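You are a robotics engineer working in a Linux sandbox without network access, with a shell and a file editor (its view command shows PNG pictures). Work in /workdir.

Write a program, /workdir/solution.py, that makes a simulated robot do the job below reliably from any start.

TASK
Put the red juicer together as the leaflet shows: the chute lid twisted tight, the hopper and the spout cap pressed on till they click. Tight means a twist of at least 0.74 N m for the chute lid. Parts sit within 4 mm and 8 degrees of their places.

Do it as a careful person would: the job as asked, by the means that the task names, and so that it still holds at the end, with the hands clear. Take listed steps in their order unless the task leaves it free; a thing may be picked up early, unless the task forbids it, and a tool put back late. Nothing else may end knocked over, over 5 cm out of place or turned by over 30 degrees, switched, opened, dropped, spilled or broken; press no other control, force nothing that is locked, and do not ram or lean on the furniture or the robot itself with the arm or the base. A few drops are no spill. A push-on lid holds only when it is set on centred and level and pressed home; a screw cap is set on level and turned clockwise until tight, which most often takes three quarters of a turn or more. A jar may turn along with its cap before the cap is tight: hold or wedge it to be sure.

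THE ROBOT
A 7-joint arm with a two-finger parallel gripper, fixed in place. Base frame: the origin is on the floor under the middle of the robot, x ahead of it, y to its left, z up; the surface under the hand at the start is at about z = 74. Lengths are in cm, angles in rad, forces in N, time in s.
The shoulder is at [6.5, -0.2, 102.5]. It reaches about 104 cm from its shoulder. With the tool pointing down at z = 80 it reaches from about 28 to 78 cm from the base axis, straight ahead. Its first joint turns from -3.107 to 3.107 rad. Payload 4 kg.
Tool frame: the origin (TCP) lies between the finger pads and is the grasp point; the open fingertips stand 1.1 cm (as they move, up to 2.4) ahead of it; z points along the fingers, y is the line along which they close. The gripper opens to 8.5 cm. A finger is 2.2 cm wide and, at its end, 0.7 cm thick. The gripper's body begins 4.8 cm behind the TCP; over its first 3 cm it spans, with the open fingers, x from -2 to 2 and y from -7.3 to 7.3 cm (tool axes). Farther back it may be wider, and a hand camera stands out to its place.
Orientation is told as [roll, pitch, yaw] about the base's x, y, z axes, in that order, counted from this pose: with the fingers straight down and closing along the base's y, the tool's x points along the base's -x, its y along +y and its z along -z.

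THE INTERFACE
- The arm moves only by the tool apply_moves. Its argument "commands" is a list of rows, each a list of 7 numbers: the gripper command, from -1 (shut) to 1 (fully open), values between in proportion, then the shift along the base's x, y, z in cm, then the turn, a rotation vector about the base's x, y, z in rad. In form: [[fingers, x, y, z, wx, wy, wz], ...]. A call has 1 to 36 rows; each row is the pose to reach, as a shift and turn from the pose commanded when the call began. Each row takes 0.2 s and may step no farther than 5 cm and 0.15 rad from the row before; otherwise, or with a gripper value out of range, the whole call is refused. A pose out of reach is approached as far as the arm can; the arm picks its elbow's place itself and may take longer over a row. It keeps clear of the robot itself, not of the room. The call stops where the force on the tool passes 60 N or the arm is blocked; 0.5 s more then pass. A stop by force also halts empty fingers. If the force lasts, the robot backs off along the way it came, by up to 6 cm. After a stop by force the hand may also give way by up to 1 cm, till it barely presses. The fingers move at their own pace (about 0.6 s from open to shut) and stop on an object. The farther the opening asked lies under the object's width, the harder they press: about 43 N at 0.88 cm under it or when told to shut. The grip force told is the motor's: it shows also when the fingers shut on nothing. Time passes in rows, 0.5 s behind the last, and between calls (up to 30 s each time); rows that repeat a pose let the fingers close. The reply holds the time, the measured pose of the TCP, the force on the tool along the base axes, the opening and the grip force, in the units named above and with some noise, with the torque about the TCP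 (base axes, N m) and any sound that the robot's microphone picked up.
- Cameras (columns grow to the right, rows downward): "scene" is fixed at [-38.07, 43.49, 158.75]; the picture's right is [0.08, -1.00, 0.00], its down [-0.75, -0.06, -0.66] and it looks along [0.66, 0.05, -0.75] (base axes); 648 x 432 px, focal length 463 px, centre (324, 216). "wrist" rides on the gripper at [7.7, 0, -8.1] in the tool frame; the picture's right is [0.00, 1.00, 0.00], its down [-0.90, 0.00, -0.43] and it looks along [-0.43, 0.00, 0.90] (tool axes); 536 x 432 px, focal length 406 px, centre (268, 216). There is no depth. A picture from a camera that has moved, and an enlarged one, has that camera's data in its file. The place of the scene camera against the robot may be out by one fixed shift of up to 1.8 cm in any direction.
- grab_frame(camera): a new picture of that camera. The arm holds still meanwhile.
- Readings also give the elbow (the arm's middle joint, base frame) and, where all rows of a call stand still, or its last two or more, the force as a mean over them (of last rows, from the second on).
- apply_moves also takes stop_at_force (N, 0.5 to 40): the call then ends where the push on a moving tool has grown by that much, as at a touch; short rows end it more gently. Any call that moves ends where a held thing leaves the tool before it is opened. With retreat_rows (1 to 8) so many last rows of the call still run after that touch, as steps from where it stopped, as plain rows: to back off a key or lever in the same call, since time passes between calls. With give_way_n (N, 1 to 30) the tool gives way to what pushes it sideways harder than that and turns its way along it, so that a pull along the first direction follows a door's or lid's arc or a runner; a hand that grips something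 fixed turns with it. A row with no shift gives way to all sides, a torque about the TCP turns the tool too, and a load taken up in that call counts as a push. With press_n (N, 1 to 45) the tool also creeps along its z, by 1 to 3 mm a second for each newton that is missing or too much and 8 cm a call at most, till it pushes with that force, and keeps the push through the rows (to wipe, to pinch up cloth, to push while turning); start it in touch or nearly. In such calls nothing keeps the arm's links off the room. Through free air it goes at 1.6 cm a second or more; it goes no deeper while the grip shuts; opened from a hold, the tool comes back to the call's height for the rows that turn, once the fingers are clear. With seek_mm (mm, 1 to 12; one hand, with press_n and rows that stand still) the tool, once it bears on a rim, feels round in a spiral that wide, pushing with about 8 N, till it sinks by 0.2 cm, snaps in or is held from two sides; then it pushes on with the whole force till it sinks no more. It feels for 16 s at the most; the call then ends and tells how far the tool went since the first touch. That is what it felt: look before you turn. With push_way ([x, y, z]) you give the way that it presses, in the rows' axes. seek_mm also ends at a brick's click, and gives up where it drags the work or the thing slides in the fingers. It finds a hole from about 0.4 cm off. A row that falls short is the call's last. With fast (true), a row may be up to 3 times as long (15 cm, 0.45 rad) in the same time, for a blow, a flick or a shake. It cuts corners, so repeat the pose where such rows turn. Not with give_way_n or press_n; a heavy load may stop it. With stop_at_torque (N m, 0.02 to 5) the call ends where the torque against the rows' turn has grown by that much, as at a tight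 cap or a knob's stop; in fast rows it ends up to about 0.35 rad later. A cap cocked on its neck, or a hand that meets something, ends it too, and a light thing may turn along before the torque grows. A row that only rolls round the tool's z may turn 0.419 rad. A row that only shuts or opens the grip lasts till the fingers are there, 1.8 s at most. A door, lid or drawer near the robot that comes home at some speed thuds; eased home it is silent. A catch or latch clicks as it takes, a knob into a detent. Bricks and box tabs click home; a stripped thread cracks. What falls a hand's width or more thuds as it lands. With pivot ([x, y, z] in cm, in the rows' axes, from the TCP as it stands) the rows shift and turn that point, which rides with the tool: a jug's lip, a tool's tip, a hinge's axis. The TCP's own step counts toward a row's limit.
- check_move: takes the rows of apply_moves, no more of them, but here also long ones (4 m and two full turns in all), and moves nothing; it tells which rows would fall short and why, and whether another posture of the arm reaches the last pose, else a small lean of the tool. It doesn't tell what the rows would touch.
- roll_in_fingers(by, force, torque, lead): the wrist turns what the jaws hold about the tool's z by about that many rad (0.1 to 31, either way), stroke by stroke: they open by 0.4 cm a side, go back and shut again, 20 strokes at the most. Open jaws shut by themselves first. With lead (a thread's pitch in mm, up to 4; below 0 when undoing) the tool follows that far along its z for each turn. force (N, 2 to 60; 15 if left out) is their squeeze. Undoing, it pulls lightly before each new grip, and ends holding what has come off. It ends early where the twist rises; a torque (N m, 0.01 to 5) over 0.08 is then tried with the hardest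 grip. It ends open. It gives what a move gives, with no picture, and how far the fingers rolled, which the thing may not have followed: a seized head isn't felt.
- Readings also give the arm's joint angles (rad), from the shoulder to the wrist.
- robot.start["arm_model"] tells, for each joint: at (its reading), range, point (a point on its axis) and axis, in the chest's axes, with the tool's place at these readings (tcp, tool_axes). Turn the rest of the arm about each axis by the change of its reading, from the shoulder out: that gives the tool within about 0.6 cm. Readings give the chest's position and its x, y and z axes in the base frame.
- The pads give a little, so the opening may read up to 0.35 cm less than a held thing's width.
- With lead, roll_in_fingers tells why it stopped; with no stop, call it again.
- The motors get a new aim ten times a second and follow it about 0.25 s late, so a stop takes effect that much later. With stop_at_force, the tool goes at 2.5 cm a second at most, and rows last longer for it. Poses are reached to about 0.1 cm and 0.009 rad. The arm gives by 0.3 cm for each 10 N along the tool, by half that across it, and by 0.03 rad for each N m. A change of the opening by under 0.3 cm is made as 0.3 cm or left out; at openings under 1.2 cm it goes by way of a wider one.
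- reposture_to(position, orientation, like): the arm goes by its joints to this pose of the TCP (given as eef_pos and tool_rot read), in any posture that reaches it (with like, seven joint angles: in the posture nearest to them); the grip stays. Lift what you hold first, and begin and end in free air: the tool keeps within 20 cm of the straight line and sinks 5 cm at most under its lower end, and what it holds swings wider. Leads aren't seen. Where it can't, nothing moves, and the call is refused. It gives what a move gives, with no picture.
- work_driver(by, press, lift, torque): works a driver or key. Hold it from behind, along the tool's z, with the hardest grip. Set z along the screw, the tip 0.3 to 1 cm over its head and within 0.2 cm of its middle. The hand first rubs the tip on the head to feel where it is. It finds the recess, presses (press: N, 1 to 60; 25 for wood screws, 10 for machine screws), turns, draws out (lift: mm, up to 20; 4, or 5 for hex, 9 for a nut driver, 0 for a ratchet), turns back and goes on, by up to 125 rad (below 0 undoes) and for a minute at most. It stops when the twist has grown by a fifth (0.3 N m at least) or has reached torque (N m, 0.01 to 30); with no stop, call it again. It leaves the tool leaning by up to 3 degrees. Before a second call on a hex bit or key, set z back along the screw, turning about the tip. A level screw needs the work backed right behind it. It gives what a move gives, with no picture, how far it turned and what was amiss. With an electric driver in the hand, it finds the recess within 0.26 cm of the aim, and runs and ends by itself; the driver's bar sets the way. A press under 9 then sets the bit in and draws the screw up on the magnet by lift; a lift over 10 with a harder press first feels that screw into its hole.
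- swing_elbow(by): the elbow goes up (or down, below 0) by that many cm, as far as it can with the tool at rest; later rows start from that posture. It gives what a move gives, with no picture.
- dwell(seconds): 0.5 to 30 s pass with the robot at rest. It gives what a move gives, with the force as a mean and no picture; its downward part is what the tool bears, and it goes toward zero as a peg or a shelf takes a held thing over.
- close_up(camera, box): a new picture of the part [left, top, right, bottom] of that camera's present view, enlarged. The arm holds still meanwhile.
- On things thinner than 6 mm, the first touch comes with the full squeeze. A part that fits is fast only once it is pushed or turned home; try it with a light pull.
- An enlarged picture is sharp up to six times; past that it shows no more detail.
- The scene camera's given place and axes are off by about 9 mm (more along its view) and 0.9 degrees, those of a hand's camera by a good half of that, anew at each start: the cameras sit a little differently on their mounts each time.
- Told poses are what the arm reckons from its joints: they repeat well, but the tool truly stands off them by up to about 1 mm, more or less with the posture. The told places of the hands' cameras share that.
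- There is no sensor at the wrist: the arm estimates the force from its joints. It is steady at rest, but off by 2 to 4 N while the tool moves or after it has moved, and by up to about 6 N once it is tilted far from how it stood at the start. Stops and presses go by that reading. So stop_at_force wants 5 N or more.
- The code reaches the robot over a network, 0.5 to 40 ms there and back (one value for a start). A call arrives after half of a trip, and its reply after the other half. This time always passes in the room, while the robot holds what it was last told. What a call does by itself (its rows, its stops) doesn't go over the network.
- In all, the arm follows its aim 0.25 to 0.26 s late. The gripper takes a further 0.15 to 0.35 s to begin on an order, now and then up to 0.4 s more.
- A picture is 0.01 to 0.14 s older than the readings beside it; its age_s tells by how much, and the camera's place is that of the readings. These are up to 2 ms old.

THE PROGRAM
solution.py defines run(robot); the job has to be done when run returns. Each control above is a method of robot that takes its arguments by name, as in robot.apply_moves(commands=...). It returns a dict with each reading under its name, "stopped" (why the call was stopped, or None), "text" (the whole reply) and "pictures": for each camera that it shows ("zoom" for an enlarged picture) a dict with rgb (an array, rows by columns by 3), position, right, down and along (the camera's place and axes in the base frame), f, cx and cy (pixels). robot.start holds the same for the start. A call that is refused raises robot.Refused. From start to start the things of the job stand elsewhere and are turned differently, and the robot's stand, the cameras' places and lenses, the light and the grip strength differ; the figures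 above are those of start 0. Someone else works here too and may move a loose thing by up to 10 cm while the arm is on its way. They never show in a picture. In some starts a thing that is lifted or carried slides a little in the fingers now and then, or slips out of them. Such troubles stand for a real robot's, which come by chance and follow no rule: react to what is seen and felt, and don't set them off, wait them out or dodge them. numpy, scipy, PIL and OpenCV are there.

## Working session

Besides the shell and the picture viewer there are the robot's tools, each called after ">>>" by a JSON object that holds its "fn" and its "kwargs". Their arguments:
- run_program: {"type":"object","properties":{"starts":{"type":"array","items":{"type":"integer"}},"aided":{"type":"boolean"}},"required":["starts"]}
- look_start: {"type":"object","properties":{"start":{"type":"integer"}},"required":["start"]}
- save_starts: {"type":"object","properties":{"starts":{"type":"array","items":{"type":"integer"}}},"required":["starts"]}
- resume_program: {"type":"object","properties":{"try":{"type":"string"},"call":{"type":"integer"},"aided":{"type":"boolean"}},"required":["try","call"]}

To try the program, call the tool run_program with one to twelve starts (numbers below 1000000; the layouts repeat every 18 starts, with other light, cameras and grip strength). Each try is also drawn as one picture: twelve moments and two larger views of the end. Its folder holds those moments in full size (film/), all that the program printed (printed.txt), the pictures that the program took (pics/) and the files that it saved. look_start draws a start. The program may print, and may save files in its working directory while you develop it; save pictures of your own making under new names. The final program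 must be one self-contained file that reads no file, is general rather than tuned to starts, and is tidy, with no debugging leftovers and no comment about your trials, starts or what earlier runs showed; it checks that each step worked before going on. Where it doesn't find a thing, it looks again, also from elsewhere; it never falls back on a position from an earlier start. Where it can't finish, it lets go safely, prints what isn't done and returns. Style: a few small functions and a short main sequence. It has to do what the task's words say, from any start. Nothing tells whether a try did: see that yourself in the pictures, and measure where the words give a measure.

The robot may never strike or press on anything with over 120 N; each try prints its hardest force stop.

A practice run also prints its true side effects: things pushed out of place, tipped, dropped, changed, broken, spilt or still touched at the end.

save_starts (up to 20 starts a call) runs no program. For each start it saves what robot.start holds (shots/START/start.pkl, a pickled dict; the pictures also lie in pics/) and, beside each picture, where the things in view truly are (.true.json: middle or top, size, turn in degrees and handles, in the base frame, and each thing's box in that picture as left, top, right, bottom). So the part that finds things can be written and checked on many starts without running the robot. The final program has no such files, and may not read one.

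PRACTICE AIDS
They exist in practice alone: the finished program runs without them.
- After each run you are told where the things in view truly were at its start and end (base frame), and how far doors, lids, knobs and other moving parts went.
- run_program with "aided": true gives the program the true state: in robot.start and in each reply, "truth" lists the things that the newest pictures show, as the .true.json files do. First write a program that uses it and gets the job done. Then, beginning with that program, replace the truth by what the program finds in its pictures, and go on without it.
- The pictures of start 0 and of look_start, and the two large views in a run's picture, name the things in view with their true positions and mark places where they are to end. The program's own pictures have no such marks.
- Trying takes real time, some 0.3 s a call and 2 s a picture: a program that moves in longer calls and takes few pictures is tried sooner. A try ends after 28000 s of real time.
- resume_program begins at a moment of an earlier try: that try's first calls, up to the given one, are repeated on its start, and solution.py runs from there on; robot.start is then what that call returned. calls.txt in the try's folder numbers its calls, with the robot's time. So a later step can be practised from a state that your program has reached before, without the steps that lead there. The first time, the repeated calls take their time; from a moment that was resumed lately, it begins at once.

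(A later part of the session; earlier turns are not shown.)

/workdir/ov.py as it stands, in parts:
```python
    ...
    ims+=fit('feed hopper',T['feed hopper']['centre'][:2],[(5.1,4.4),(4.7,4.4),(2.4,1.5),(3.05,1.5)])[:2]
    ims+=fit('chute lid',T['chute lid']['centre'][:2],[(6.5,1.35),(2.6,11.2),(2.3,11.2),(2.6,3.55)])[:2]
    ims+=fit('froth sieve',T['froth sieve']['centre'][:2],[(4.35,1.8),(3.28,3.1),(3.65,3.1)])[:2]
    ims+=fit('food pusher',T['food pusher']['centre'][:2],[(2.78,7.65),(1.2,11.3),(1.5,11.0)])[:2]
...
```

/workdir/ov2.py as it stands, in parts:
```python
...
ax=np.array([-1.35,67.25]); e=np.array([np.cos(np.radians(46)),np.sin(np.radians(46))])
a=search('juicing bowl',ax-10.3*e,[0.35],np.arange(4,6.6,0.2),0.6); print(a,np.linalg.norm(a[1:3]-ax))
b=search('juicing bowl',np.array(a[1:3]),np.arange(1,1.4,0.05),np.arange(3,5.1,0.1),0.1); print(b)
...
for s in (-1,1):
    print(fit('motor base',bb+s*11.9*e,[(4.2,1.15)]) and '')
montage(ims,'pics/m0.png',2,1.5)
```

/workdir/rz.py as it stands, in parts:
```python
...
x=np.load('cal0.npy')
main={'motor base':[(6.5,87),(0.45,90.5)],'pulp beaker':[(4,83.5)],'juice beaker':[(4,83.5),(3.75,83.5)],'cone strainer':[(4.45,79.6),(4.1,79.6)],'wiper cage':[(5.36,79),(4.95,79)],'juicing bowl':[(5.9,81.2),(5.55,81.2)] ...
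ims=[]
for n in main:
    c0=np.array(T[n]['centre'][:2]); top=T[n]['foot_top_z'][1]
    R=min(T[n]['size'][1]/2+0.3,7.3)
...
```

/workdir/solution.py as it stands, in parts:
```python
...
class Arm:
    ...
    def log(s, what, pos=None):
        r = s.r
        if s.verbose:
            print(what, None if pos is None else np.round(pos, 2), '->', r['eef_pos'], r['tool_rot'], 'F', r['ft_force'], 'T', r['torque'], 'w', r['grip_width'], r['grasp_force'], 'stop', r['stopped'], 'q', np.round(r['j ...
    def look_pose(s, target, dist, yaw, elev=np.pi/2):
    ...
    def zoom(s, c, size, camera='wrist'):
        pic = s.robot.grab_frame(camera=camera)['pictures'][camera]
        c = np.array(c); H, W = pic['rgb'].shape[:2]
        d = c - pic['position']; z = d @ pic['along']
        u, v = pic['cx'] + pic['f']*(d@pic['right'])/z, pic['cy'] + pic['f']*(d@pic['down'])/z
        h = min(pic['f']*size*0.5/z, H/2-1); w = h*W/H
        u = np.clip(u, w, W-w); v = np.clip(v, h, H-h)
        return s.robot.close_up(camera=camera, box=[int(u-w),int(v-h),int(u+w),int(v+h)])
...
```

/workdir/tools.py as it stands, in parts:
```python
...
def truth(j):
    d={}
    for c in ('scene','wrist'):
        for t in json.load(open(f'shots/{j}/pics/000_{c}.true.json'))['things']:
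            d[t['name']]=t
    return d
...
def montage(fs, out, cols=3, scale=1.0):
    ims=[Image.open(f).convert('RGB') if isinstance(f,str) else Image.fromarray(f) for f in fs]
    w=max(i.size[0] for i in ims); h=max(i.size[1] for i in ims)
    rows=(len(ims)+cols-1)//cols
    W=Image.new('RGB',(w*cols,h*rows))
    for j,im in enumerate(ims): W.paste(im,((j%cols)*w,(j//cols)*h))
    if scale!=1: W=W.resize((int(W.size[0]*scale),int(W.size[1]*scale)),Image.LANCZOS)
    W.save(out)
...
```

View /workdir/pics/m0.png

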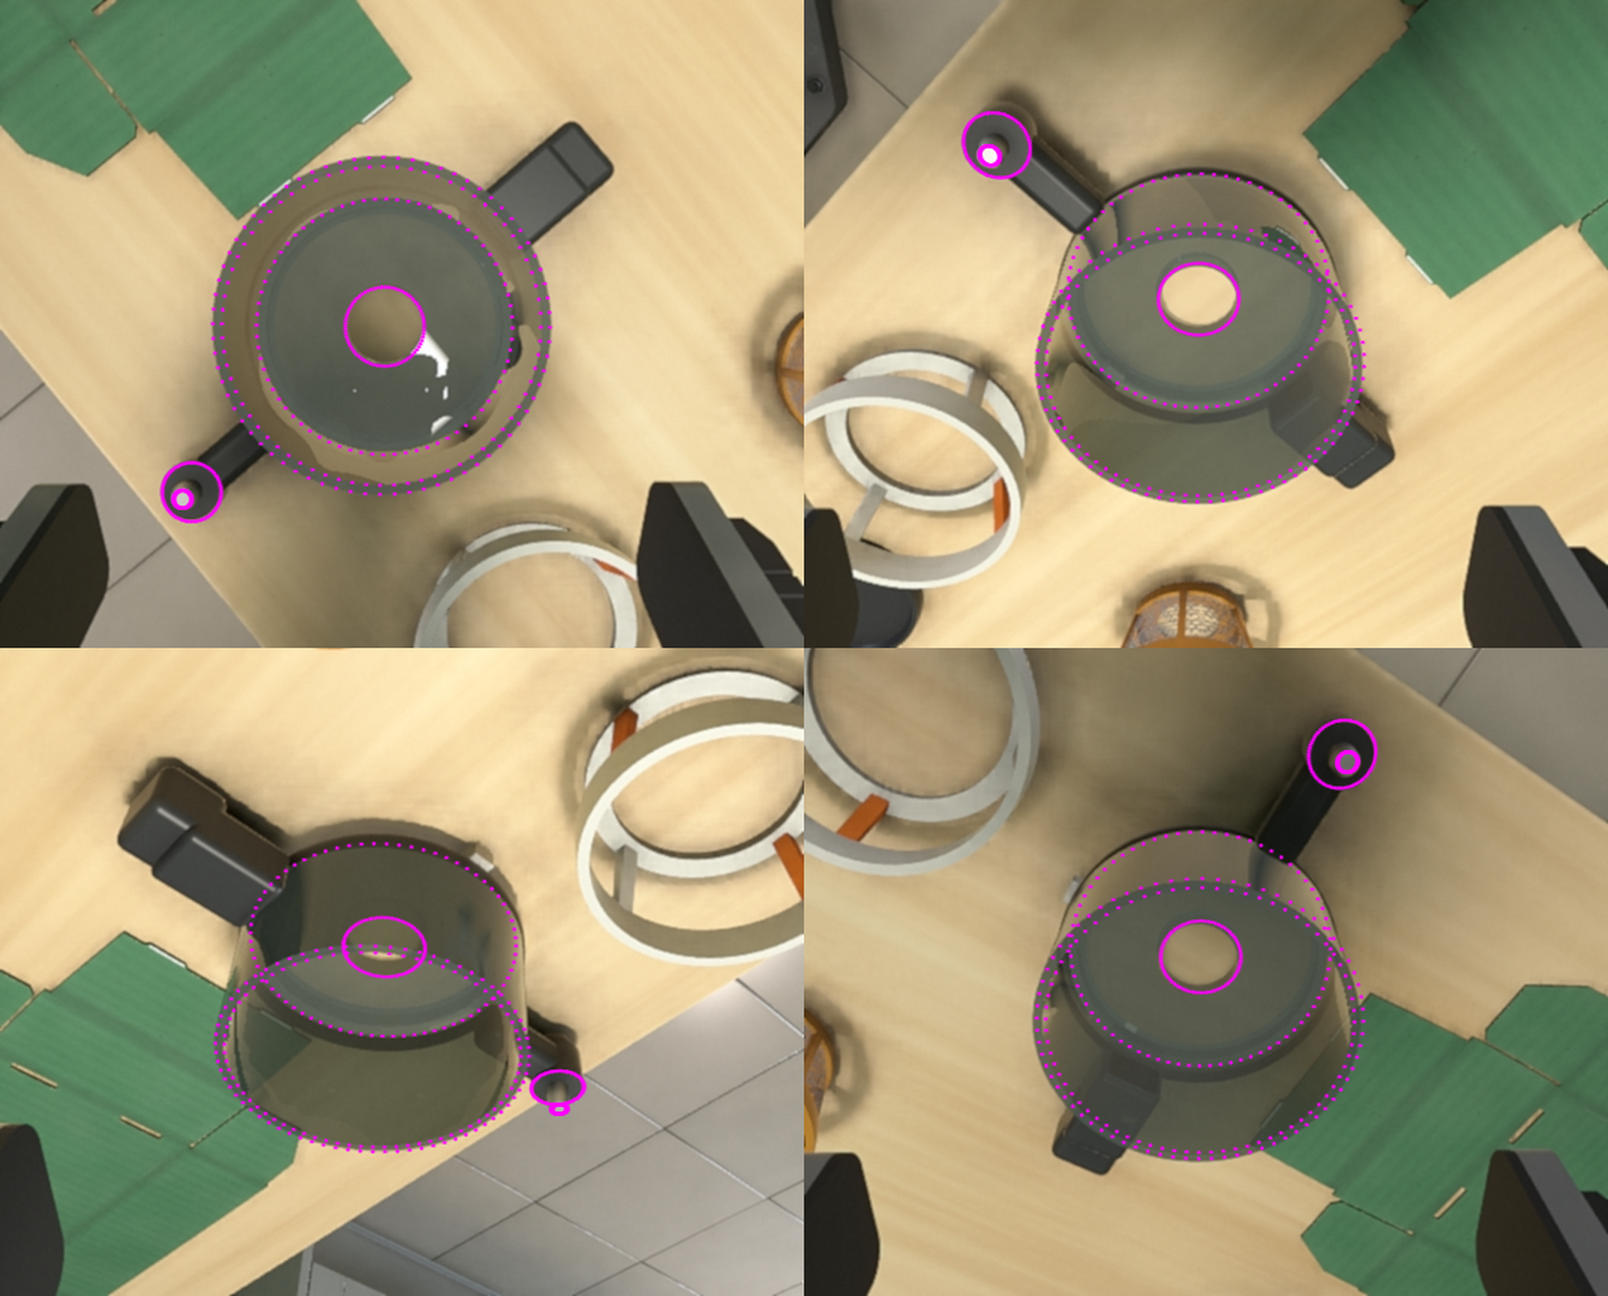

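```bash
cd /workdir && mkdir -p src && cat > src/a_model.py <<'EOF'
"""Put the red juicer together as its leaflet shows. Lengths in cm, angles in rad."""
from collections import namedtuple

import cv2
import numpy as np
from scipy.ndimage import gaussian_filter, map_coordinates
from scipy.optimize import least_squares
from scipy.spatial.transform import Rotation

TABLE = 74.0
UP = np.array([0.0, 0.0, 1.0])
FINGERS_DOWN = np.diag([-1.0, 1.0, -1.0, 1.0])

Grasp = namedtuple("Grasp", "offset tip depth width opening")
Part = namedtuple("Part", "radius height grasp")
PARTS = {
    "juice beaker": Part(4.0, 9.5, Grasp(0, 7.3, 4.0, 8.0, 8.5)),
    "pulp beaker": Part(4.0, 9.5, Grasp(0, 7.3, 4.0, 8.0, 8.5)),
    "froth sieve": Part(4.35, 3.1, Grasp(0, 2.0, 1.1, 7.2, 8.5)),
    "shaft seal": Part(1.6, 1.4, Grasp(0, 0.25, 1.1, 3.2, 5.0)),
    "juicing bowl": Part(5.9, 7.2, Grasp(5.74, 4.7, 2.5, 0.3, 2.8)),
    "spout cap": Part(1.25, 2.1, Grasp(0, 0.35, 1.4, 2.4, 4.2)),
    "wiper cage": Part(5.35, 5.0, Grasp(5.15, 4.1, 0.9, 0.4, 2.4)),
    "cone strainer": Part(4.45, 5.6, Grasp(4.2, 4.7, 0.9, 0.3, 2.2)),
    "screw auger": Part(3.75, 8.8, Grasp(0, 6.5, 2.1, 1.9, 4.5)),
    "chute lid": Part(6.4, 11.2, Grasp(0, 8.4, 2.8, 5.2, 7.5)),
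    "feed hopper": Part(5.1, 4.4, Grasp(4.9, 3.4, 1.0, 0.35, 2.0)),
    "food pusher": Part(2.8, 11.4, Grasp(0, 8.6, 2.4, 3.0, 5.5)),
}


def frame(position=(0, 0, 0), roll=0.0, pitch=0.0, yaw=0.0):
    """A 4 x 4 pose from a place and turns about x, y and z."""
    pose = np.eye(4)
    pose[:3, :3] = Rotation.from_euler("xyz", [roll, pitch, yaw]).as_matrix()
    pose[:3, 3] = position
    return pose


def shifted(pose, by):
    return frame(by) @ pose


def placed(pose, points):
    return np.asarray(points) @ pose[:3, :3].T + pose[:3, 3]


def heading(pose):
    return np.arctan2(pose[1, 0], pose[0, 0])


def wrap(angle):
    return (angle + np.pi) % (2 * np.pi) - np.pi


class Trouble(Exception):
    """A step did not go as it should."""
EOF
cat > src/b_plan.py <<'EOF'


# ---------------------------------------------------------------- reach and clearance

SHOULDER = np.array([6.0, 0.0, 102.5])
UPPER_ARM, FOREARM, WRIST_TO_TCP = 42.1, 31.4, 30.95


def tip_ahead(width):
    """How far the fingertips stand ahead of the TCP at this opening."""
    return 2.4 - 1.3 * (width / 8.5) ** 2


def unit(vectors):
    return vectors / np.linalg.norm(vectors, axis=-1, keepdims=True)


def reachable(hands):
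    """For tool poses (..., 4, 4): whether the arm gets there, elbow up, clear of its joints' ends."""
    axis = hands[..., :3, 2]
    to_wrist = hands[..., :3, 3] - WRIST_TO_TCP * axis - SHOULDER
    span = np.linalg.norm(to_wrist, axis=-1)
    droop = np.arccos(np.clip((span ** 2 + FOREARM ** 2 - UPPER_ARM ** 2) / (2 * span * FOREARM), -1, 1))
    slope = (np.arcsin(to_wrist[..., 2] / span) - droop)[..., None]
    forearm = np.cos(slope) * unit(to_wrist * [1, 1, 0]) + np.sin(slope) * UP
    bend = np.arccos((forearm * axis).sum(-1))
    hinge = unit(np.cross(forearm, axis))
    roll = np.arccos(np.clip(-(hinge * hands[..., :3, 1]).sum(-1), -1, 1))
    away = np.linalg.norm(to_wrist[..., :2], axis=-1)
    return (span < 72.0) & (span > 27) & (away > 17) & (bend > 0.35) & (bend < 1.92) & (roll < 2.6)


def hand_balls(width):
    """The hand and wrist as balls (x, y, z, radius) in the tool frame."""
    side, tip = width / 2, tip_ahead(width)
    half = [(0.5, side + 0.4, tip - 0.7, 0.7), (-0.5, side + 0.4, tip - 0.7, 0.7),
            (0, side + 0.4, tip - 2.4, 1.2), (0, side + 1.3, tip - 5.2, 2.0),
            (0, 4.6 + side / 6, -7.0, 2.0), (6.0, 2.5, -16.0, 2.6)]
    middle = [(0, 0, -8.0, 3.2), (8.3, 0, -9.4, 2.3), (-5.3, 0, -11.5, 2.3)]
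    middle += [(0, 0, -back, 4.6) for back in (13, 19, 25, 31)]
    return np.array(half + [(x, -y, z, r) for x, y, z, r in half] + middle)


def clearance(hands, balls, posts, planes):
    """Least gap of the balls to upright posts (x, y, radius, top) and to planes (normal, offset)."""
    centres = np.einsum("...ij,bj->...bi", hands[..., :3, :3], balls[:, :3]) + hands[..., None, :3, 3]
    gaps = (centres @ planes[:, :3].T - planes[:, 3]).min(-1)
    if len(posts):
        beside = np.linalg.norm(centres[..., None, :2] - posts[:, :2], axis=-1) - posts[:, 2]
        above = centres[..., 2:] - posts[:, 3]
        outside = np.hypot(beside.clip(0), above.clip(0)) + np.maximum(beside, above).clip(None, 0)
        gaps = np.minimum(gaps, outside.min(-1))
    return (gaps - balls[:, 3]).min(-1)


def coordinates(hand):
    """Place, roll, pitch and yaw of a tool pose; the yaw is counted within the wrist's range."""
    roll, pitch, yaw = Rotation.from_matrix((hand @ FINGERS_DOWN)[:3, :3]).as_euler("xyz")
    x, y = (hand[:3, 3] - WRIST_TO_TCP * hand[:3, 2] - SHOULDER)[:2]
    bearing = np.arctan2(y, x)
    return np.array([*hand[:3, 3], roll, pitch, bearing - (bearing - yaw) % (2 * np.pi)])


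def poses(coords):
    """The reverse of coordinates, for an array (..., 6)."""
    coords = np.asarray(coords, float)
    hands = np.zeros(coords.shape[:-1] + (4, 4))
    turns = Rotation.from_euler("xyz", coords[..., 3:].reshape(-1, 3)).as_matrix()
    hands[..., :3, :3] = turns.reshape(coords.shape[:-1] + (3, 3))
    hands[..., :3, 3], hands[..., 3, 3] = coords[..., :3], 1
    return hands @ FINGERS_DOWN


def route(start, goal, balls, posts, planes, gap=1.5):
    """Tool poses that go up, straight across and down, as low as clears everything; or None."""
    first, last = coordinates(start), coordinates(goal)
    share = np.linspace(0, 1, 25)
    heights = np.arange(TABLE + 4, 130, 1.0)
    for begin, end in ((0, 1), (0.4, 1), (0, 0.6), (0.8, 1), (0, 0.2), (0.4, 0.6)):
        line = first + share[:, None] * (last - first)
        line[:, 3:] = first[3:] + np.clip((share - begin) / (end - begin), 0, 1)[:, None] * (last - first)[3:]
        grid = np.repeat(line[:, None], len(heights), 1)
        grid[..., 2] = heights
        blocked = clearance(poses(grid), balls, posts, np.array([[0, 0, 1, TABLE]])) < gap
        lowest = np.maximum(np.where(blocked, heights + 1, 0).max(1), line[:, 2].clip(None, min(first[2], last[2])))
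        lowest[[0, -1]] = np.maximum(lowest[[0, -1]], line[[0, -1], 2])
        lowest = np.maximum.reduce([lowest, np.roll(lowest, 1) * (share > 0), np.roll(lowest, -1) * (share < 1)])
        line[:, 2] = np.minimum(np.maximum.accumulate(lowest), np.maximum.accumulate(lowest[::-1])[::-1])
        hands = poses(line)
        walls = clearance(hands, balls, posts[:0], planes)
        inside = reachable(hands) & (walls >= min(gap, walls[0], walls[-1]) - 0.3)
        if inside[1 if not reachable(start) else 0:].all():
            return [*hands, goal]
    return None
EOF
cat > src/c_arm.py <<'EOF'


# ---------------------------------------------------------------- the arm

class Arm:
    """Sends rows to the robot and keeps its newest readings."""

    def __init__(self, robot):
        self.robot = robot
        self.opening = 8.5
        self.note(robot.start)

    def note(self, reply):
        self.reply = reply
        self.hand = frame(reply["eef_pos"], *reply["tool_rot"]) @ FINGERS_DOWN
        self.width = reply["grip_width"]
        return reply

    def row(self, hand):
        turn = Rotation.from_matrix(hand[:3, :3] @ self.hand[:3, :3].T).as_rotvec()
        return [float(v) for v in (self.opening / 4.25 - 1, *(hand[:3, 3] - self.hand[:3, 3]), *turn)]

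    def follow(self, path, step=3.5, **stops):
        """Go through the poses in turn; returns why the arm stopped short, or None."""
        corners = np.array([coordinates(hand) for hand in [self.hand, *path]])
        legs = np.diff(corners, axis=0)
        lengths = np.maximum(np.linalg.norm(legs[:, :3], axis=1) / step, np.linalg.norm(legs[:, 3:], axis=1) / 0.11)
        marks = np.concatenate([[0], np.cumsum(lengths + 1e-6)])
        along = np.linspace(0, marks[-1], int(np.ceil(marks[-1])) + 1)[1:]
        hands = poses(np.stack([np.interp(along, marks, column) for column in corners.T], 1))
        for chunk in np.array_split(hands, int(np.ceil(len(hands) / 24))):
            self.note(self.robot.apply_moves(commands=[self.row(hand) for hand in chunk], **stops))
            if self.reply["stopped"]:
                return self.reply["stopped"]
        return None

    def settle(self, hand):
        """Take out what is left of the error at a pose in free air."""
        for _ in range(3):
            row = self.row(hand)
            if np.linalg.norm(row[1:4]) < 0.06 and np.linalg.norm(row[4:]) < 0.008:
                return
            self.follow([hand])

    def fingers(self, opening):
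        self.opening = opening
        self.note(self.robot.apply_moves(commands=[self.row(self.hand)]))
EOF
cat > src/dbg.py <<'EOF'


class Logged:
    """Development only: prints each call."""
    def __init__(self, robot):
        self._r = robot; self.start = robot.start; self.Refused = robot.Refused; self.n = 0; self.truth = {}
        for t in robot.start.get('truth', []) or []: self.truth[t['name']] = t
    def __getattr__(self, name):
        f = getattr(self._r, name)
        def call(**kw):
            r = f(**kw); self.n += 1
            for t in r.get('truth', []) or []: self.truth[t['name']] = t
            k = {a: (len(b) if a == 'commands' else b) for a, b in kw.items()}
            if 'eef_pos' in r:
                extra = [l for l in r['text'].split('\n') if l.split(':')[0] not in ('t','eef_pos','tool_rot','ft_force','torque','grip_width','grasp_force','joint angles','elbow','chest position','chest axes',"joints allow a turn about the tool's z of")]
                print(' #%d'%self.n, name[:5], *k.values(), r['eef_pos'], r['tool_rot'], 'F', r['ft_force'], 'T', r['torque'], 'w', r['grip_width'], r['grasp_force'], 'q', ' '.join('%.1f'%v for v in r['joint angles']), extra or '')
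            else: print(' #%d'%self.n, name, *k.values())
            return r
        return call
EOF
cat > src/x_aided.py <<'EOF'


def grip_pose(grasp, yaw, pitch, side):
    """The tool's pose in the frame of an upright part."""
    turn = frame(pitch=pitch, yaw=yaw) @ FINGERS_DOWN
    middle = frame(yaw=yaw)[:3, 1] * side * grasp.offset + UP * (grasp.tip + grasp.depth / 2)
    to_tip = (grasp.depth / 2 - 1.1 * abs(np.sin(pitch))) / np.cos(pitch)
    return shifted(turn, middle - (tip_ahead(grasp.width) - to_tip) * turn[:3, 2])

def part_balls(name, in_hand):
    part = PARTS[name]; r = min(1.5, part.radius)
    pts = [((part.radius - r) * np.cos(a), (part.radius - r) * np.sin(a), z) for a in np.arange(8) * np.pi / 4 for z in (r*0.7,)]
    if name == 'juicing bowl': pts += [(x, 0, 1.5) for x in (-10.4, -8, 8, 10.4)]
    return np.c_[placed(in_hand, pts), np.full(len(pts), r)]

class Job:
    def __init__(s, robot):
        s.robot = robot; s.arm = Arm(robot); s.at = {}
        s.look()
        b = s.at['motor base']; ex = b[:3, 0]
        s.planes = np.array([[*-ex, -(ex @ b[:3, 3] + 49)]])
    def look(s):
        s.robot.grab_frame(camera='scene')
        s.update()
    def update(s):
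        for n, t in s.robot.truth.items():
            if n in PARTS or n == 'motor base':
                p = frame([*t['centre'][:2], t['foot_top_z'][0]], yaw=np.radians(t['yaw']))
                if n == 'juicing bowl': p = p @ frame([0, 0.35, 0])
                s.at[n] = p
    def posts(s, but=()):
        out = []
        for n, p in s.at.items():
            if n in but: continue
            if n == 'motor base': c = [(0, 6.9, 13.3), (0, 0.7, 16.5), (11.8, 4.3, 1), (-11.8, 4.3, 1)]
            elif n == 'chute lid': c = [(0, 6.4, 2), (0, 4.5, 3.3), (0, 2.6, 11.2)]
            elif n == 'juicing bowl': c = [(0, 5.9, 7.2), (-10.4, 1.2, 4.2), (-7.5, 1.2, 3), (7.5, 2, 4), (10, 2, 4)]
            else: c = [(0, PARTS[n].radius, PARTS[n].height)]
            out += [(*placed(p, [x, 0, 0])[:2], r, p[2, 3] + h) for x, r, h in c]
        return np.array(out)
    def travel(s, goal, balls=None, but=()):
        balls = hand_balls(s.arm.opening) if balls is None else balls
        path = route(s.arm.hand, goal, balls, s.posts(but), s.planes)
        if path is None: raise Trouble('no route')
        if s.arm.follow(path): raise Trouble('stopped')
        if abs(s.arm.reply['joint angles'][2]) > 0.5: s.arm.note(s.robot.swing_elbow(by=10))
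        s.arm.settle(goal)
    def plan(s, name, seat, rise, free=True, ignore=()):
        g = PARTS[name].grasp; at = s.at[name]; yaws = np.arange(36) * np.pi / 18
        best = []
        for pitch in np.radians([0, 6, -6, 12, -12, 18, -18, 24, -24, 30, -30, 36, -36, 42]):
            for side in ((1, -1) if g.offset else (1,)):
                G = np.array([grip_pose(g, y, pitch, side) for y in yaws])
                H = at @ G
                c = np.minimum(clearance(H, hand_balls(g.opening), s.posts([name]), s.planes), 2.5)
                ok = reachable(H) & reachable(frame([0, 0, 13]) @ H) & (c > 0.3)
                if name == 'juicing bowl': ok &= abs(np.cos(yaws)) > 0.6
                P = seat @ G
                cp = np.minimum(clearance(P, hand_balls(g.width + 0.8), s.posts([name, *ignore]), s.planes), 2.5)
                okp = reachable(P) & reachable(frame([0, 0, rise + 1]) @ P) & reachable(frame([0, 0, 8]) @ P) & (cp > 0.2)
                yh = np.array([coordinates(h)[5] for h in H]); yp = np.array([coordinates(h)[5] for h in P])
                for i in np.flatnonzero(ok):
                    for j in (np.flatnonzero(okp) if free else [i] * int(okp[i])):
                        best.append((abs(pitch) * 8 - c[i] - cp[j] + 0.3 * abs(yh[i] - yp[j]) + 0.15 * abs(yp[j] + 2.2), len(best), G[i], G[j], pitch, c[i], cp[j]))
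        for cost, _, Gi, Gj, pitch, c, cp in sorted(best)[:30]:
            balls = np.vstack([hand_balls(g.width), part_balls(name, np.linalg.inv(Gi))])
            if route(shifted(at @ Gi, 3 * UP), shifted(seat @ Gj, rise * UP), balls, s.posts([name]), s.planes):
                print('plan', name, round(cost, 2), 'pitch', round(pitch, 2), 'clear', round(c, 1), round(cp, 1))
                return Gi, Gj, balls
        raise Trouble('no plan %d' % len(best))
    def show(s, name):
        s.robot.grab_frame(camera='wrist'); s.update(); print('   TRUE', s.robot.truth[name])
    def zoom(s, c, size=24):
        pic = s.robot.start['pictures'].get('scene') or s.robot.grab_frame(camera='scene')['pictures']['scene']
        H, W = pic['rgb'].shape[:2]
        d = np.array(c) - pic['position']; z = d @ pic['along']
        u, v = pic['cx'] + pic['f']*(d@pic['right'])/z, pic['cy'] + pic['f']*(d@pic['down'])/z
        h = max(36, pic['f']*size*0.5/z); w = h*W/H
        u = np.clip(u, w, W-w); v = np.clip(v, h, H-h)
        s.robot.close_up(camera='scene', box=[int(u-w),int(v-h),int(u+w),int(v+h)])
    def put(s, name, seat, rise, free=True, ignore=(), drop=0.0, force=8, slack=1.2):
        print('=====', name)
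        arm = s.arm; g = PARTS[name].grasp
        Gi, Gj, balls = s.plan(name, seat, rise, free, ignore)
        arm.opening = g.opening
        s.travel(shifted(s.at[name] @ Gi, 9 * UP))
        s.show(name)
        H = s.at[name] @ Gi
        arm.follow([shifted(H, (g.depth + 0.8) * UP)]); arm.settle(shifted(H, (g.depth + 0.8) * UP))
        if arm.follow([H], step=0.5, stop_at_force=10): raise Trouble('hit')
        arm.fingers(0)
        arm.follow([shifted(H, 3 * UP)], step=1.5)
        s.show(name)
        P = seat @ Gj
        s.travel(shifted(P, rise * UP), balls, [name])
        s.show(name); s.zoom(seat[:3, 3] + 5 * UP)
        arm.follow([shifted(P, (drop + 0.5) * UP)], step=0.5, stop_at_force=force)
        if not arm.reply['stopped']: arm.follow([shifted(P, (drop if drop else -1.0) * UP)], step=0.12, stop_at_force=force)
        print('   seat error', np.round(arm.hand[:3, 3] - P[:3, 3], 2))
        s.zoom(seat[:3, 3] + 5 * UP, 16)
        arm.fingers(min(8.5, g.width + slack))
        arm.follow([shifted(arm.hand, 8 * UP)], step=1.5)
        s.show(name); print('   SEAT', np.round(seat[:3, 3], 2), 'got', np.round(s.at[name][:3, 3], 2))

def run(robot):
    robot = Logged(robot)
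    j = Job(robot)
    on = lambda n, x, z: j.at[n] @ frame([x, 0, z])
    j.put('juice beaker', on('motor base', -11.8, 0.4), 3)
    j.put('pulp beaker', on('motor base', 11.8, 0.4), 3)
    j.put('froth sieve', on('juice beaker', 0, 8.0), 3.5, ignore=['juice beaker'])
    j.put('shaft seal', on('motor base', 0, 12.5), 5.5, ignore=['motor base'])
    j.put('juicing bowl', on('motor base', 0, 12.5), 5.5, free=False)
EOF
cat src/a_model.py src/b_plan.py src/c_arm.py src/dbg.py src/x_aided.py > solution.py
```

```text
(no output)
```

>>> {"fn": "run_program", "kwargs": {"starts": [0], "aided": true}}

```text
start 0: the program ran to its end; ended at 120 s after 102 calls; force stops 0; side effects: none; picture: runs/010_start0/film.png
truly, at the start (base frame, cm): motor base middle [26.0, 39.8, 82.2], turned -45.0 degrees; juice beaker middle [33.7, 56.2, 78.8], turned 15.0 degrees; pulp beaker middle [41.1, 43.9, 78.8], turned 143.0 degrees; froth sieve middle [66.6, 34.0, 75.5], turned 1.0 degrees; shaft seal middle [51.3, 39.3, 74.7], turned 144.0 degrees; juicing bowl middle [-1.1, 67.0, 77.6], turned 46.0 degrees; wiper cage middle [6.6, 54.3, 76.5], turned -40.0 degrees; cone strainer middle [19.6, 67.2, 76.8], turned -54.0 degrees; screw auger middle [52.7, 50.5, 78.4], turned 134.0 degrees; food pusher middle [45.8, 10.6, 79.6], turned -17.0 degrees; spout cap middle [12.7, 38.8, 75.0], turned -153.0 degrees; chute lid middle [59.2, 20.0, 79.6], turned -125.0 degrees; feed hopper middle [39.1, 19.0, 76.2], turned 48.0 degrees
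truly, at the end (base frame, cm): motor base middle [26.0, 39.8, 82.2], turned -45.0 degrees; juice beaker middle [17.7, 48.2, 79.4], turned 14.0 degrees; pulp beaker middle [34.3, 31.5, 79.4], turned 145.0 degrees; froth sieve middle [17.7, 48.3, 84.1], turned 3.0 degrees; shaft seal middle [26.0, 39.8, 87.2], turned 142.0 degrees; juicing bowl middle [25.8, 39.6, 90.1], turned -44.0 degrees; wiper cage middle [6.6, 54.3, 76.5], turned -40.0 degrees; cone strainer middle [19.6, 67.2, 76.8], turned -54.0 degrees; screw auger middle [52.7, 50.5, 78.4], turned 134.0 degrees; food pusher middle [45.8, 10.6, 79.6], turned -17.0 degrees; spout cap middle [12.7, 38.8, 75.0], turned -153.0 degrees; chute lid middle [59.2, 20.0, 79.6], turned -125.0 degrees; feed hopper middle [39.1, 19.0, 76.2], turned 48.0 degrees
truly, parts that move: green tray right inner wall turns from 90 (shut) to 0 (open) degrees: -0 at the start, -0 to -0 on the way, -0 at the end; green tray right wall top turns from 90 (shut) to 0 (open) degrees: -0 at the start, -0 to -0 on the way, -0 at the end; green tray right front ear turns from 90 (shut) to 0 (open) degrees: -0 at the start, -0 to -0 on the way, -0 at the end
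6 0.1 q 1.7 0.9 -0.1 1.1 0.1 1.1 1.3 
 #87 apply 7 10 [-1.79, 61.57, 81.05] [0.003, 0.003, -0.072] F [1.4, 0.5, 0.2] T [-0.23, 0.31, 0.04] w 2.76 0.2 q 1.6 1.0 -0.1 1.1 0.1 1.1 1.3 
 #88 apply 1 [-1.77, 61.58, 81.07] [0.003, -0.005, -0.071] F [1.8, 0.4, -0.1] T [-0.26, 0.23, -0.08] w 0.39 39.2 q 1.7 1.0 -0.1 1.1 0.1 1.1 1.3 ['mean force: [1.8, 0.35, 0.1]']
 #89 apply 3 [-1.8, 61.47, 84.11] [-0.005, 0.005, -0.071] F [1.2, -0.3, -1.2] T [-0.23, 0.19, -0.06] w 0.39 40.0 q 1.6 0.9 -0.1 1.1 0.1 1.2 1.3 
 #90 grab_frame wrist
   TRUE {'name': 'juicing bowl', 'centre': [-1.2, 66.9, 80.6], 'size': [23.2, 12.1, 7.2], 'yaw': 47.0, 'tilt': 1, 'foot_top_z': [76.8, 84.3]}
 #91 apply 16 [20.33, 40.29, 99.2] [0.002, 0.002, -1.658] F [0.3, 0.4, -1.4] T [-0.16, 0.07, -0.22] w 0.39 39.2 q 1.4 0.3 0.3 1.6 -0.1 1.2 0.4 
 #92 apply 1 [20.29, 40.32, 98.98] [0.004, 0.0, -1.656] F [0.0, 0.1, -0.9] T [-0.07, 0.0, -0.16] w 0.39 39.4 q 1.4 0.3 0.3 1.6 -0.1 1.2 0.4 
 #93 apply 1 [20.3, 40.34, 99.17] [0.004, 0.002, -1.656] F [0.0, 0.1, -1.2] T [-0.13, 0.02, -0.28] w 0.39 39.6 q 1.4 0.3 0.3 1.6 -0.1 1.2 0.4 
 #94 apply 1 [20.16, 40.33, 99.07] [0.0, -0.007, -1.656] F [0.5, 0.0, -0.9] T [-0.05, 0.05, -0.2] w 0.39 39.2 q 1.4 0.3 0.3 1.6 -0.1 1.2 0.4 
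 #95 grab_frame wrist
   TRUE {'name': 'juicing bowl', 'centre': [25.7, 39.6, 95.6], 'size': [23.2, 12.1, 7.2], 'yaw': -43.0, 'tilt': 0, 'foot_top_z': [91.9, 99.2]}
 #96 close_up scene [278, 137, 458, 257]
 #97 apply 10 8 [20.33, 40.28, 94.1] [-0.001, 0.002, -1.665] F [0.4, 1.4, -1.1] T [-0.32, 0.15, 0.12] w 0.39 39.6 q 1.4 0.4 0.3 1.7 -0.1 1.0 0.4 
 #98 apply 13 8 [20.27, 40.3, 93.6] [0.0, -0.004, -1.665] F [0.6, 1.0, -1.4] T [-0.22, 0.12, -0.11] w 0.39 38.9 q 1.4 0.4 0.3 1.7 -0.1 1.0 0.4 ["stopped in row 9: the force on the tool changed by as much as was asked; the commanded pose now lies on the row's line, as far along as the tool got"]
   seat error [-0.01 -0.    0.  ]
 #99 close_up scene [308, 157, 428, 237]
 #100 apply 1 [20.26, 40.23, 93.6] [-0.002, 0.002, -1.656] F [0.5, 1.2, 0.1] T [-0.31, 0.08, -0.2] w 1.47 0.1 q 1.4 0.4 0.3 1.8 -0.1 1.0 0.4 ['mean force: [0.5, 1.07, -0.09]']
 #101 apply 6 [20.29, 40.23, 101.64] [-0.002, 0.004, -1.656] F [-0.3, 0.6, -0.1] T [-0.25, -0.18, -0.33] w 1.47 0.1 q 1.4 0.3 0.3 1.6 -0.1 1.2 0.4 
 #102 grab_frame wrist
   TRUE {'name': 'juicing bowl', 'centre': [25.8, 39.6, 90.1], 'size': [23.2, 12.1, 7.2], 'yaw': -44.0, 'tilt': 0, 'foot_top_z': [86.5, 93.7]}
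   SEAT [26.  39.8 86.5] got [26.04 39.85 86.5 ]
```

```bash
cd /workdir && grep -E "=====|plan|seat err|SEAT|stopped|sound|click|grasp| [0-9][0-9]\.[0-9] q" runs/010_start0/printed.txt | grep -vE "apply (1|[0-9]+) \[.*[0-9] $" | cut -c1-250; grep -E "TRUE" runs/010_start0/printed.txt | cut -c1-150;  python3 -c "
from tools import *
d='runs/010_start0'
fs=sorted(glob.glob(d+'/pics/*wrist.png'))[1:]
montage(fs,'pics/m0.png',4,0.7)
"
```

```text
===== juice beaker
plan juice beaker -4.81 pitch 0.0 clear 2.5 2.5
 #6 apply 1 [33.7, 56.19, 82.61] [-0.003, 0.0, -0.958] F [0.5, 0.8, 3.7] T [-0.28, 0.04, -0.04] w 7.92 42.0 q 1.2 1.0 0.2 1.1 -0.2 1.1 1.2 ['mean force: [0.42, 0.83, 2.59]']
 #15 apply 6 8 [17.67, 48.03, 83.44] [0.001, 0.005, -0.96] F [0.1, -0.3, 1.5] T [-0.09, -0.11, -0.03] w 7.92 42.4 q 1.4 0.7 0.2 1.6 -0.2 0.8 1.0 
 #16 apply 13 8 [17.68, 48.15, 83.2] [-0.003, 0.002, -0.96] F [-0.2, -0.2, 2.4] T [-0.13, -0.15, -0.04] w 7.92 43.0 q 1.4 0.7 0.2 1.6 -0.2 0.8 1.0 ["stopped in row 7: the force on the tool changed by as much as was asked; the commanded pose now lies 
   seat error [0.02 0.01 0.25]
   SEAT [17.66 48.14 74.4 ] got [17.7 48.2 74.6]
===== pulp beaker
plan pulp beaker -4.76 pitch 0.0 clear 2.5 2.5
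 #27 apply 1 [41.11, 43.9, 82.59] [0.003, 0.0, 2.498] F [1.4, 0.5, 3.1] T [-0.22, 0.14, -0.05] w 7.77 43.1 q 1.0 0.8 0.2 1.4 -0.2 1.0 -1.4 ['mean force: [1.27, 0.0, 1.68]']
 #36 apply 6 8 [34.33, 31.43, 83.37] [0.0, -0.005, 2.527] F [-0.1, 0.7, 0.8] T [-0.26, -0.11, 0.02] w 7.77 42.7 q 1.0 0.6 0.2 1.9 -0.2 0.7 -1.3 
 #37 apply 12 8 [34.35, 31.49, 83.17] [0.005, -0.002, 2.527] F [-1.0, 0.4, 1.6] T [-0.25, -0.19, 0.08] w 7.77 42.5 q 1.0 0.6 0.2 1.9 -0.2 0.7 -1.3 ["stopped in row 7: the force on the tool changed by as much as was asked; the commanded pose now lies 
   seat error [0.01 0.03 0.22]
   SEAT [34.34 31.46 74.4 ] got [34.3 31.5 74.6]
===== froth sieve
plan froth sieve -3.99 pitch 0.1 clear 2.5 2.5
 #49 apply 1 [66.68, 33.89, 77.66] [-0.002, 0.11, -1.206] F [0.2, -0.1, 3.8] T [-0.09, 0.02, 0.03] w 7.08 42.3 q 0.3 1.2 -0.4 0.7 0.3 1.3 1.4 ['mean force: [0.18, -0.12, 2.73]']
 #56 apply 6 8 [17.77, 48.02, 86.65] [0.0, 0.106, -1.147] F [0.5, 0.8, 0.8] T [-0.21, 0.03, 0.11] w 7.08 42.3 q 1.0 0.6 -0.5 1.7 0.3 0.8 0.4 
 #57 apply 13 8 [17.78, 48.06, 86.14] [-0.002, 0.101, -1.147] F [0.3, 0.8, 1.3] T [-0.28, 0.13, -0.03] w 7.08 42.8 q 1.0 0.6 -0.5 1.7 0.3 0.8 0.4 ["stopped in row 10: the force on the tool changed by as much as was asked; the commanded pose now lies 
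   seat error [ 0.04 -0.04 -0.03]
   SEAT [17.7 48.2 82.6] got [17.7 48.3 82.5]
===== shaft seal
plan shaft seal -4.95 pitch 0.0 clear 2.5 2.5
 #70 apply 1 [51.31, 39.3, 76.46] [-0.002, -0.004, -2.548] F [-0.2, 1.1, 0.6] T [-0.36, -0.31, 0.0] w 2.55 42.8 q 0.7 1.0 -0.1 1.2 0.1 0.9 -0.2 ['mean force: [-0.16, 1.19, 0.85]']
 #76 apply 11 8 [25.98, 39.87, 92.46] [0.004, 0.002, -2.532] F [-0.1, -0.4, 0.7] T [-0.11, -0.01, -0.05] w 3.0 42.8 q 1.0 0.5 -0.1 1.7 0.1 1.0 -0.6 ["stopped in row 7: the force on the tool changed by as much as was asked; the commanded pose now lies
   seat error [-0.02  0.07  3.49]
   SEAT [26.  39.8 86.5] got [26.  39.8 86.5]
===== juicing bowl
plan juicing bowl -4.44 pitch 0.0 clear 2.5 2.5
 #88 apply 1 [-1.77, 61.58, 81.07] [0.003, -0.005, -0.071] F [1.8, 0.4, -0.1] T [-0.26, 0.23, -0.08] w 0.39 39.2 q 1.7 1.0 -0.1 1.1 0.1 1.1 1.3 ['mean force: [1.8, 0.35, 0.1]']
 #97 apply 10 8 [20.33, 40.28, 94.1] [-0.001, 0.002, -1.665] F [0.4, 1.4, -1.1] T [-0.32, 0.15, 0.12] w 0.39 39.6 q 1.4 0.4 0.3 1.7 -0.1 1.0 0.4 
 #98 apply 13 8 [20.27, 40.3, 93.6] [0.0, -0.004, -1.665] F [0.6, 1.0, -1.4] T [-0.22, 0.12, -0.11] w 0.39 38.9 q 1.4 0.4 0.3 1.7 -0.1 1.0 0.4 ["stopped in row 9: the force on the tool changed by as much as was asked; the commanded pose now lies on t
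   seat error [-0.01 -0.    0.  ]
   SEAT [26.  39.8 86.5] got [26.04 39.85 86.5 ]
   TRUE {'name': 'juice beaker', 'centre': [33.7, 56.2, 78.8], 'size': [8.0, 7.8, 9.5], 'yaw': 15.0, 'tilt': 0, 'foot_top_z': [74.0, 83.5]}
   TRUE {'name': 'juice beaker', 'centre': [33.8, 56.3, 81.7], 'size': [8.0, 7.8, 9.5], 'yaw': 15.0, 'tilt': 1, 'foot_top_z': [76.9, 86.5]}
   TRUE {'name': 'juice beaker', 'centre': [17.6, 48.2, 82.1], 'size': [8.0, 7.8, 9.5], 'yaw': 15.0, 'tilt': 0, 'foot_top_z': [77.3, 86.9]}
   TRUE {'name': 'juice beaker', 'centre': [17.7, 48.2, 79.4], 'size': [8.0, 7.8, 9.5], 'yaw': 14.0, 'tilt': 0, 'foot_top_z': [74.6, 84.1]}
   TRUE {'name': 'pulp beaker', 'centre': [41.1, 43.9, 78.8], 'size': [8.0, 7.8, 9.5], 'yaw': 143.0, 'tilt': 0, 'foot_top_z': [74.0, 83.5]}
   TRUE {'name': 'pulp beaker', 'centre': [41.1, 43.9, 81.7], 'size': [8.0, 7.8, 9.5], 'yaw': 143.0, 'tilt': 0, 'foot_top_z': [76.9, 86.5]}
   TRUE {'name': 'pulp beaker', 'centre': [34.4, 31.5, 82.2], 'size': [8.0, 7.8, 9.5], 'yaw': 145.0, 'tilt': 1, 'foot_top_z': [77.4, 87.0]}
   TRUE {'name': 'pulp beaker', 'centre': [34.3, 31.5, 79.4], 'size': [8.0, 7.8, 9.5], 'yaw': 145.0, 'tilt': 0, 'foot_top_z': [74.6, 84.1]}
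   TRUE {'name': 'froth sieve', 'centre': [66.6, 34.0, 75.5], 'size': [8.4, 8.4, 3.1], 'yaw': 1.0, 'tilt': 0, 'foot_top_z': [74.0, 77.1]}
   TRUE {'name': 'froth sieve', 'centre': [66.6, 34.0, 78.4], 'size': [8.4, 8.4, 3.1], 'yaw': 1.0, 'tilt': 0, 'foot_top_z': [76.8, 80.0]}
   TRUE {'name': 'froth sieve', 'centre': [17.7, 48.2, 87.6], 'size': [8.4, 8.4, 3.1], 'yaw': 3.0, 'tilt': 1, 'foot_top_z': [86.0, 89.2]}
   TRUE {'name': 'froth sieve', 'centre': [17.7, 48.3, 84.1], 'size': [8.4, 8.4, 3.1], 'yaw': 3.0, 'tilt': 0, 'foot_top_z': [82.5, 85.6]}
   TRUE {'name': 'shaft seal', 'centre': [51.3, 39.3, 74.7], 'size': [3.2, 3.0, 1.4], 'yaw': 144.0, 'tilt': 0, 'foot_top_z': [74.0, 75.4]}
   TRUE {'name': 'shaft seal', 'centre': [51.3, 39.3, 77.8], 'size': [3.2, 3.0, 1.4], 'yaw': 143.0, 'tilt': 0, 'foot_top_z': [77.1, 78.5]}
   TRUE {'name': 'shaft seal', 'centre': [26.0, 39.8, 92.7], 'size': [3.2, 3.0, 1.4], 'yaw': 144.0, 'tilt': 1, 'foot_top_z': [92.0, 93.4]}
   TRUE {'name': 'shaft seal', 'centre': [26.0, 39.8, 87.2], 'size': [3.2, 3.0, 1.4], 'yaw': 142.0, 'tilt': 0, 'foot_top_z': [86.5, 87.9]}
   TRUE {'name': 'juicing bowl', 'centre': [-1.1, 67.0, 77.6], 'size': [23.2, 12.1, 7.2], 'yaw': 46.0, 'tilt': 0, 'foot_top_z': [74.0, 81.2]}
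   TRUE {'name': 'juicing bowl', 'centre': [-1.2, 66.9, 80.6], 'size': [23.2, 12.1, 7.2], 'yaw': 47.0, 'tilt': 1, 'foot_top_z': [76.8, 84.3]}
   TRUE {'name': 'juicing bowl', 'centre': [25.7, 39.6, 95.6], 'size': [23.2, 12.1, 7.2], 'yaw': -43.0, 'tilt': 0, 'foot_top_z': [91.9, 99.2]}
   TRUE {'name': 'juicing bowl', 'centre': [25.8, 39.6, 90.1], 'size': [23.2, 12.1, 7.2], 'yaw': -44.0, 'tilt': 0, 'foot_top_z': [86.5, 93.7]}
```

View /workdir/pics/m0.png

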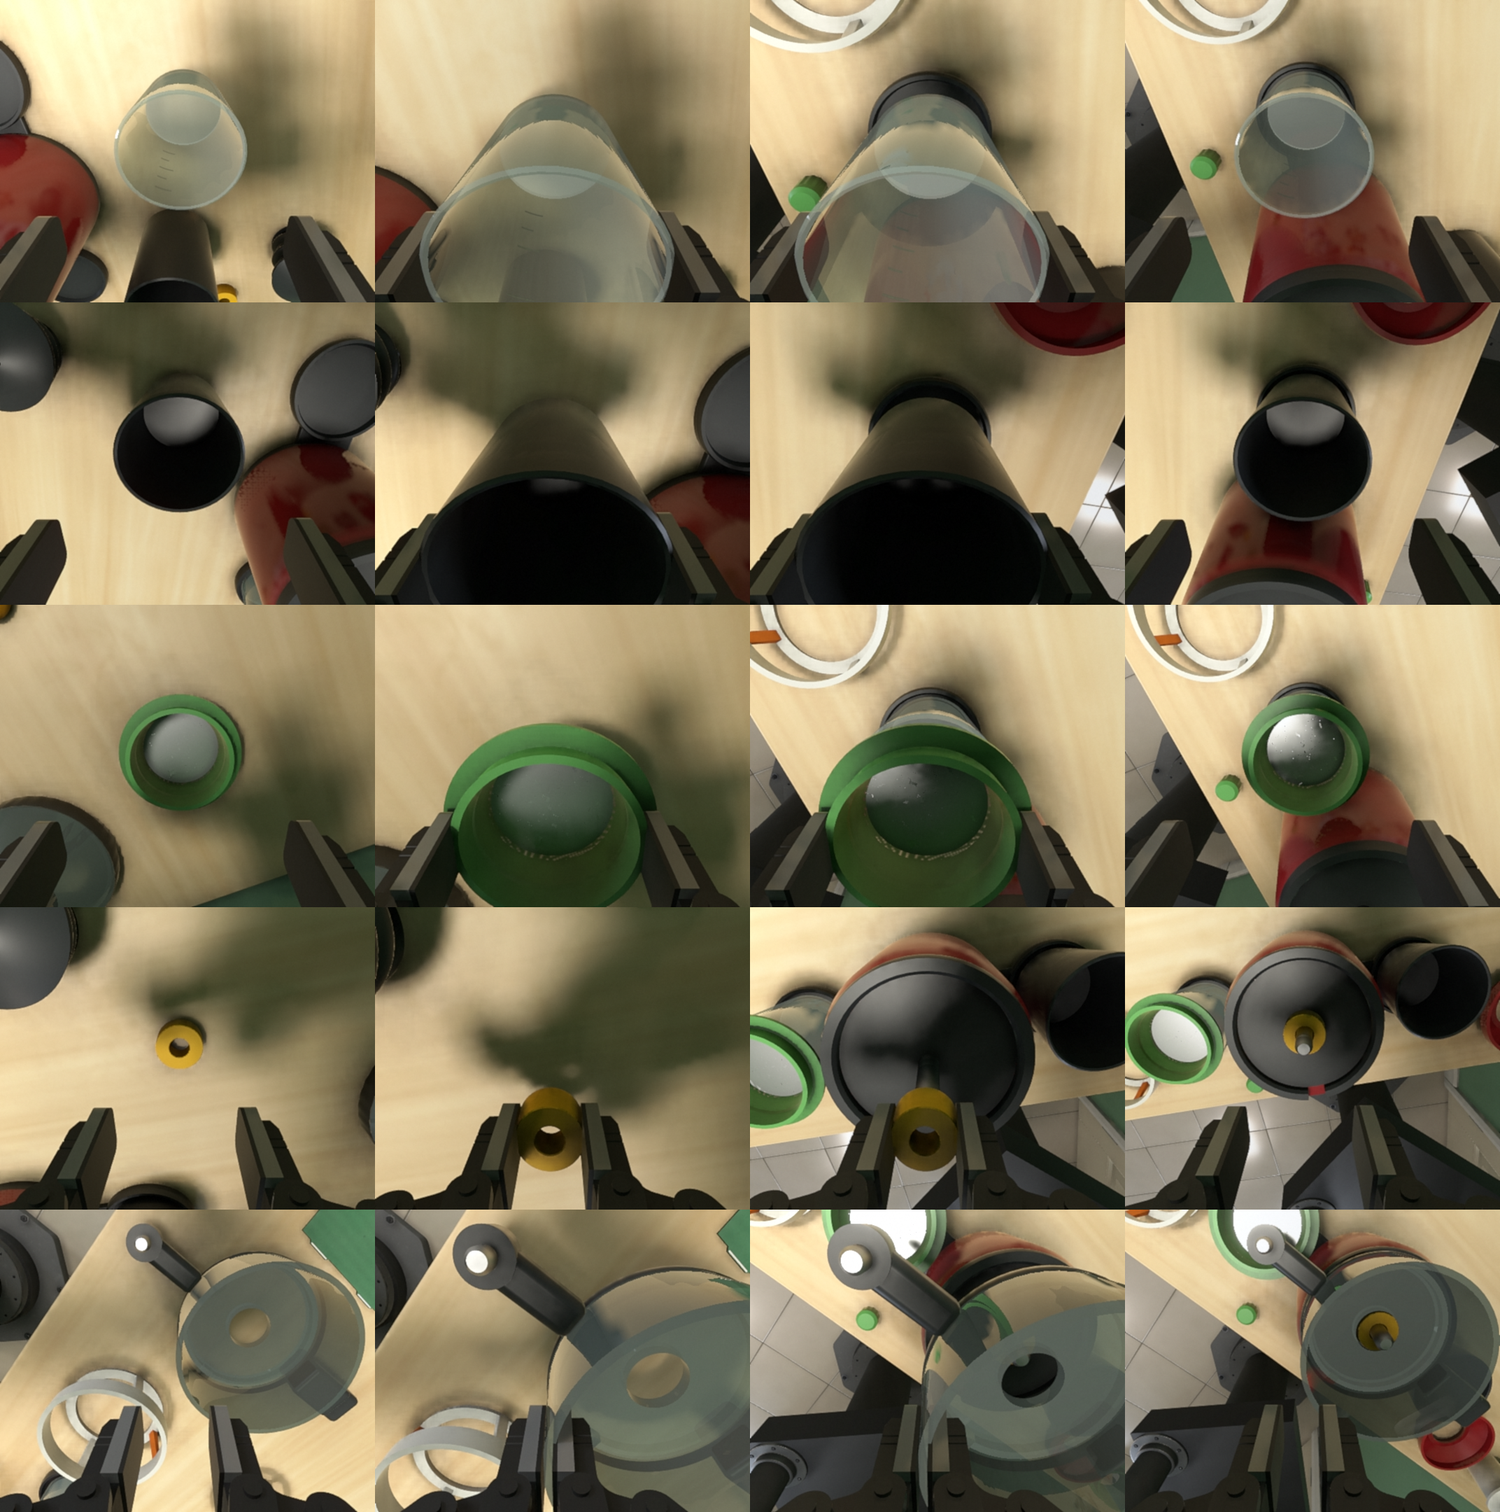

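```bash
cd /workdir && python3 - <<'EOF'
s=open('src/x_aided.py').read()
s=s[:s.index('def run(robot)')]
s=s.replace("slack=1.2):","slack=1.2, then=None):").replace("        arm.fingers(min(8.5, g.width + slack))\n","        if then: then(P)\n        arm.fingers(min(8.5, g.width + slack))\n")
s=s.replace("        s.robot = robot; s.arm = Arm(robot); s.at = {}\n        s.look()","        s.robot = robot; s.at = {}\n        s.look(); s.arm = Arm(robot)")
s=s.replace("        s.robot.grab_frame(camera='scene')\n","        s.scene = s.robot.grab_frame(camera='scene')['pictures']['scene']\n").replace("s.robot.start['pictures'].get('scene') or s.robot.grab_frame(camera='scene')['pictures']['scene']","s.scene")
open('src/x_aided.py','w').write(s)
EOF
cat > src/y.py <<'EOF'

def run(robot):
    robot = Logged(robot)
    j = Job(robot); arm = j.arm
    on = lambda n, x, z: j.at[n] @ frame([x, 0, z])
    def press(P):
        for f in (6, 12, 20, 30):
            arm.note(robot.apply_moves(commands=[arm.row(arm.hand)]*6, press_n=f, push_way=[0,0,-1]))
            print('   err', np.round(arm.hand[:3,3]-P[:3,3],2)); j.zoom(P[:3,3],16); j.show('spout cap'); print(robot.truth['juicing bowl'])
            if 'click' in arm.reply['text']: break
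    j.put('spout cap', on('juicing bowl', -10.4, 3.0), 2.5, then=press, force=5)
EOF
cat src/a_model.py src/b_plan.py src/c_arm.py src/dbg.py src/x_aided.py src/y.py > solution.py
```

```text
(no output)
```

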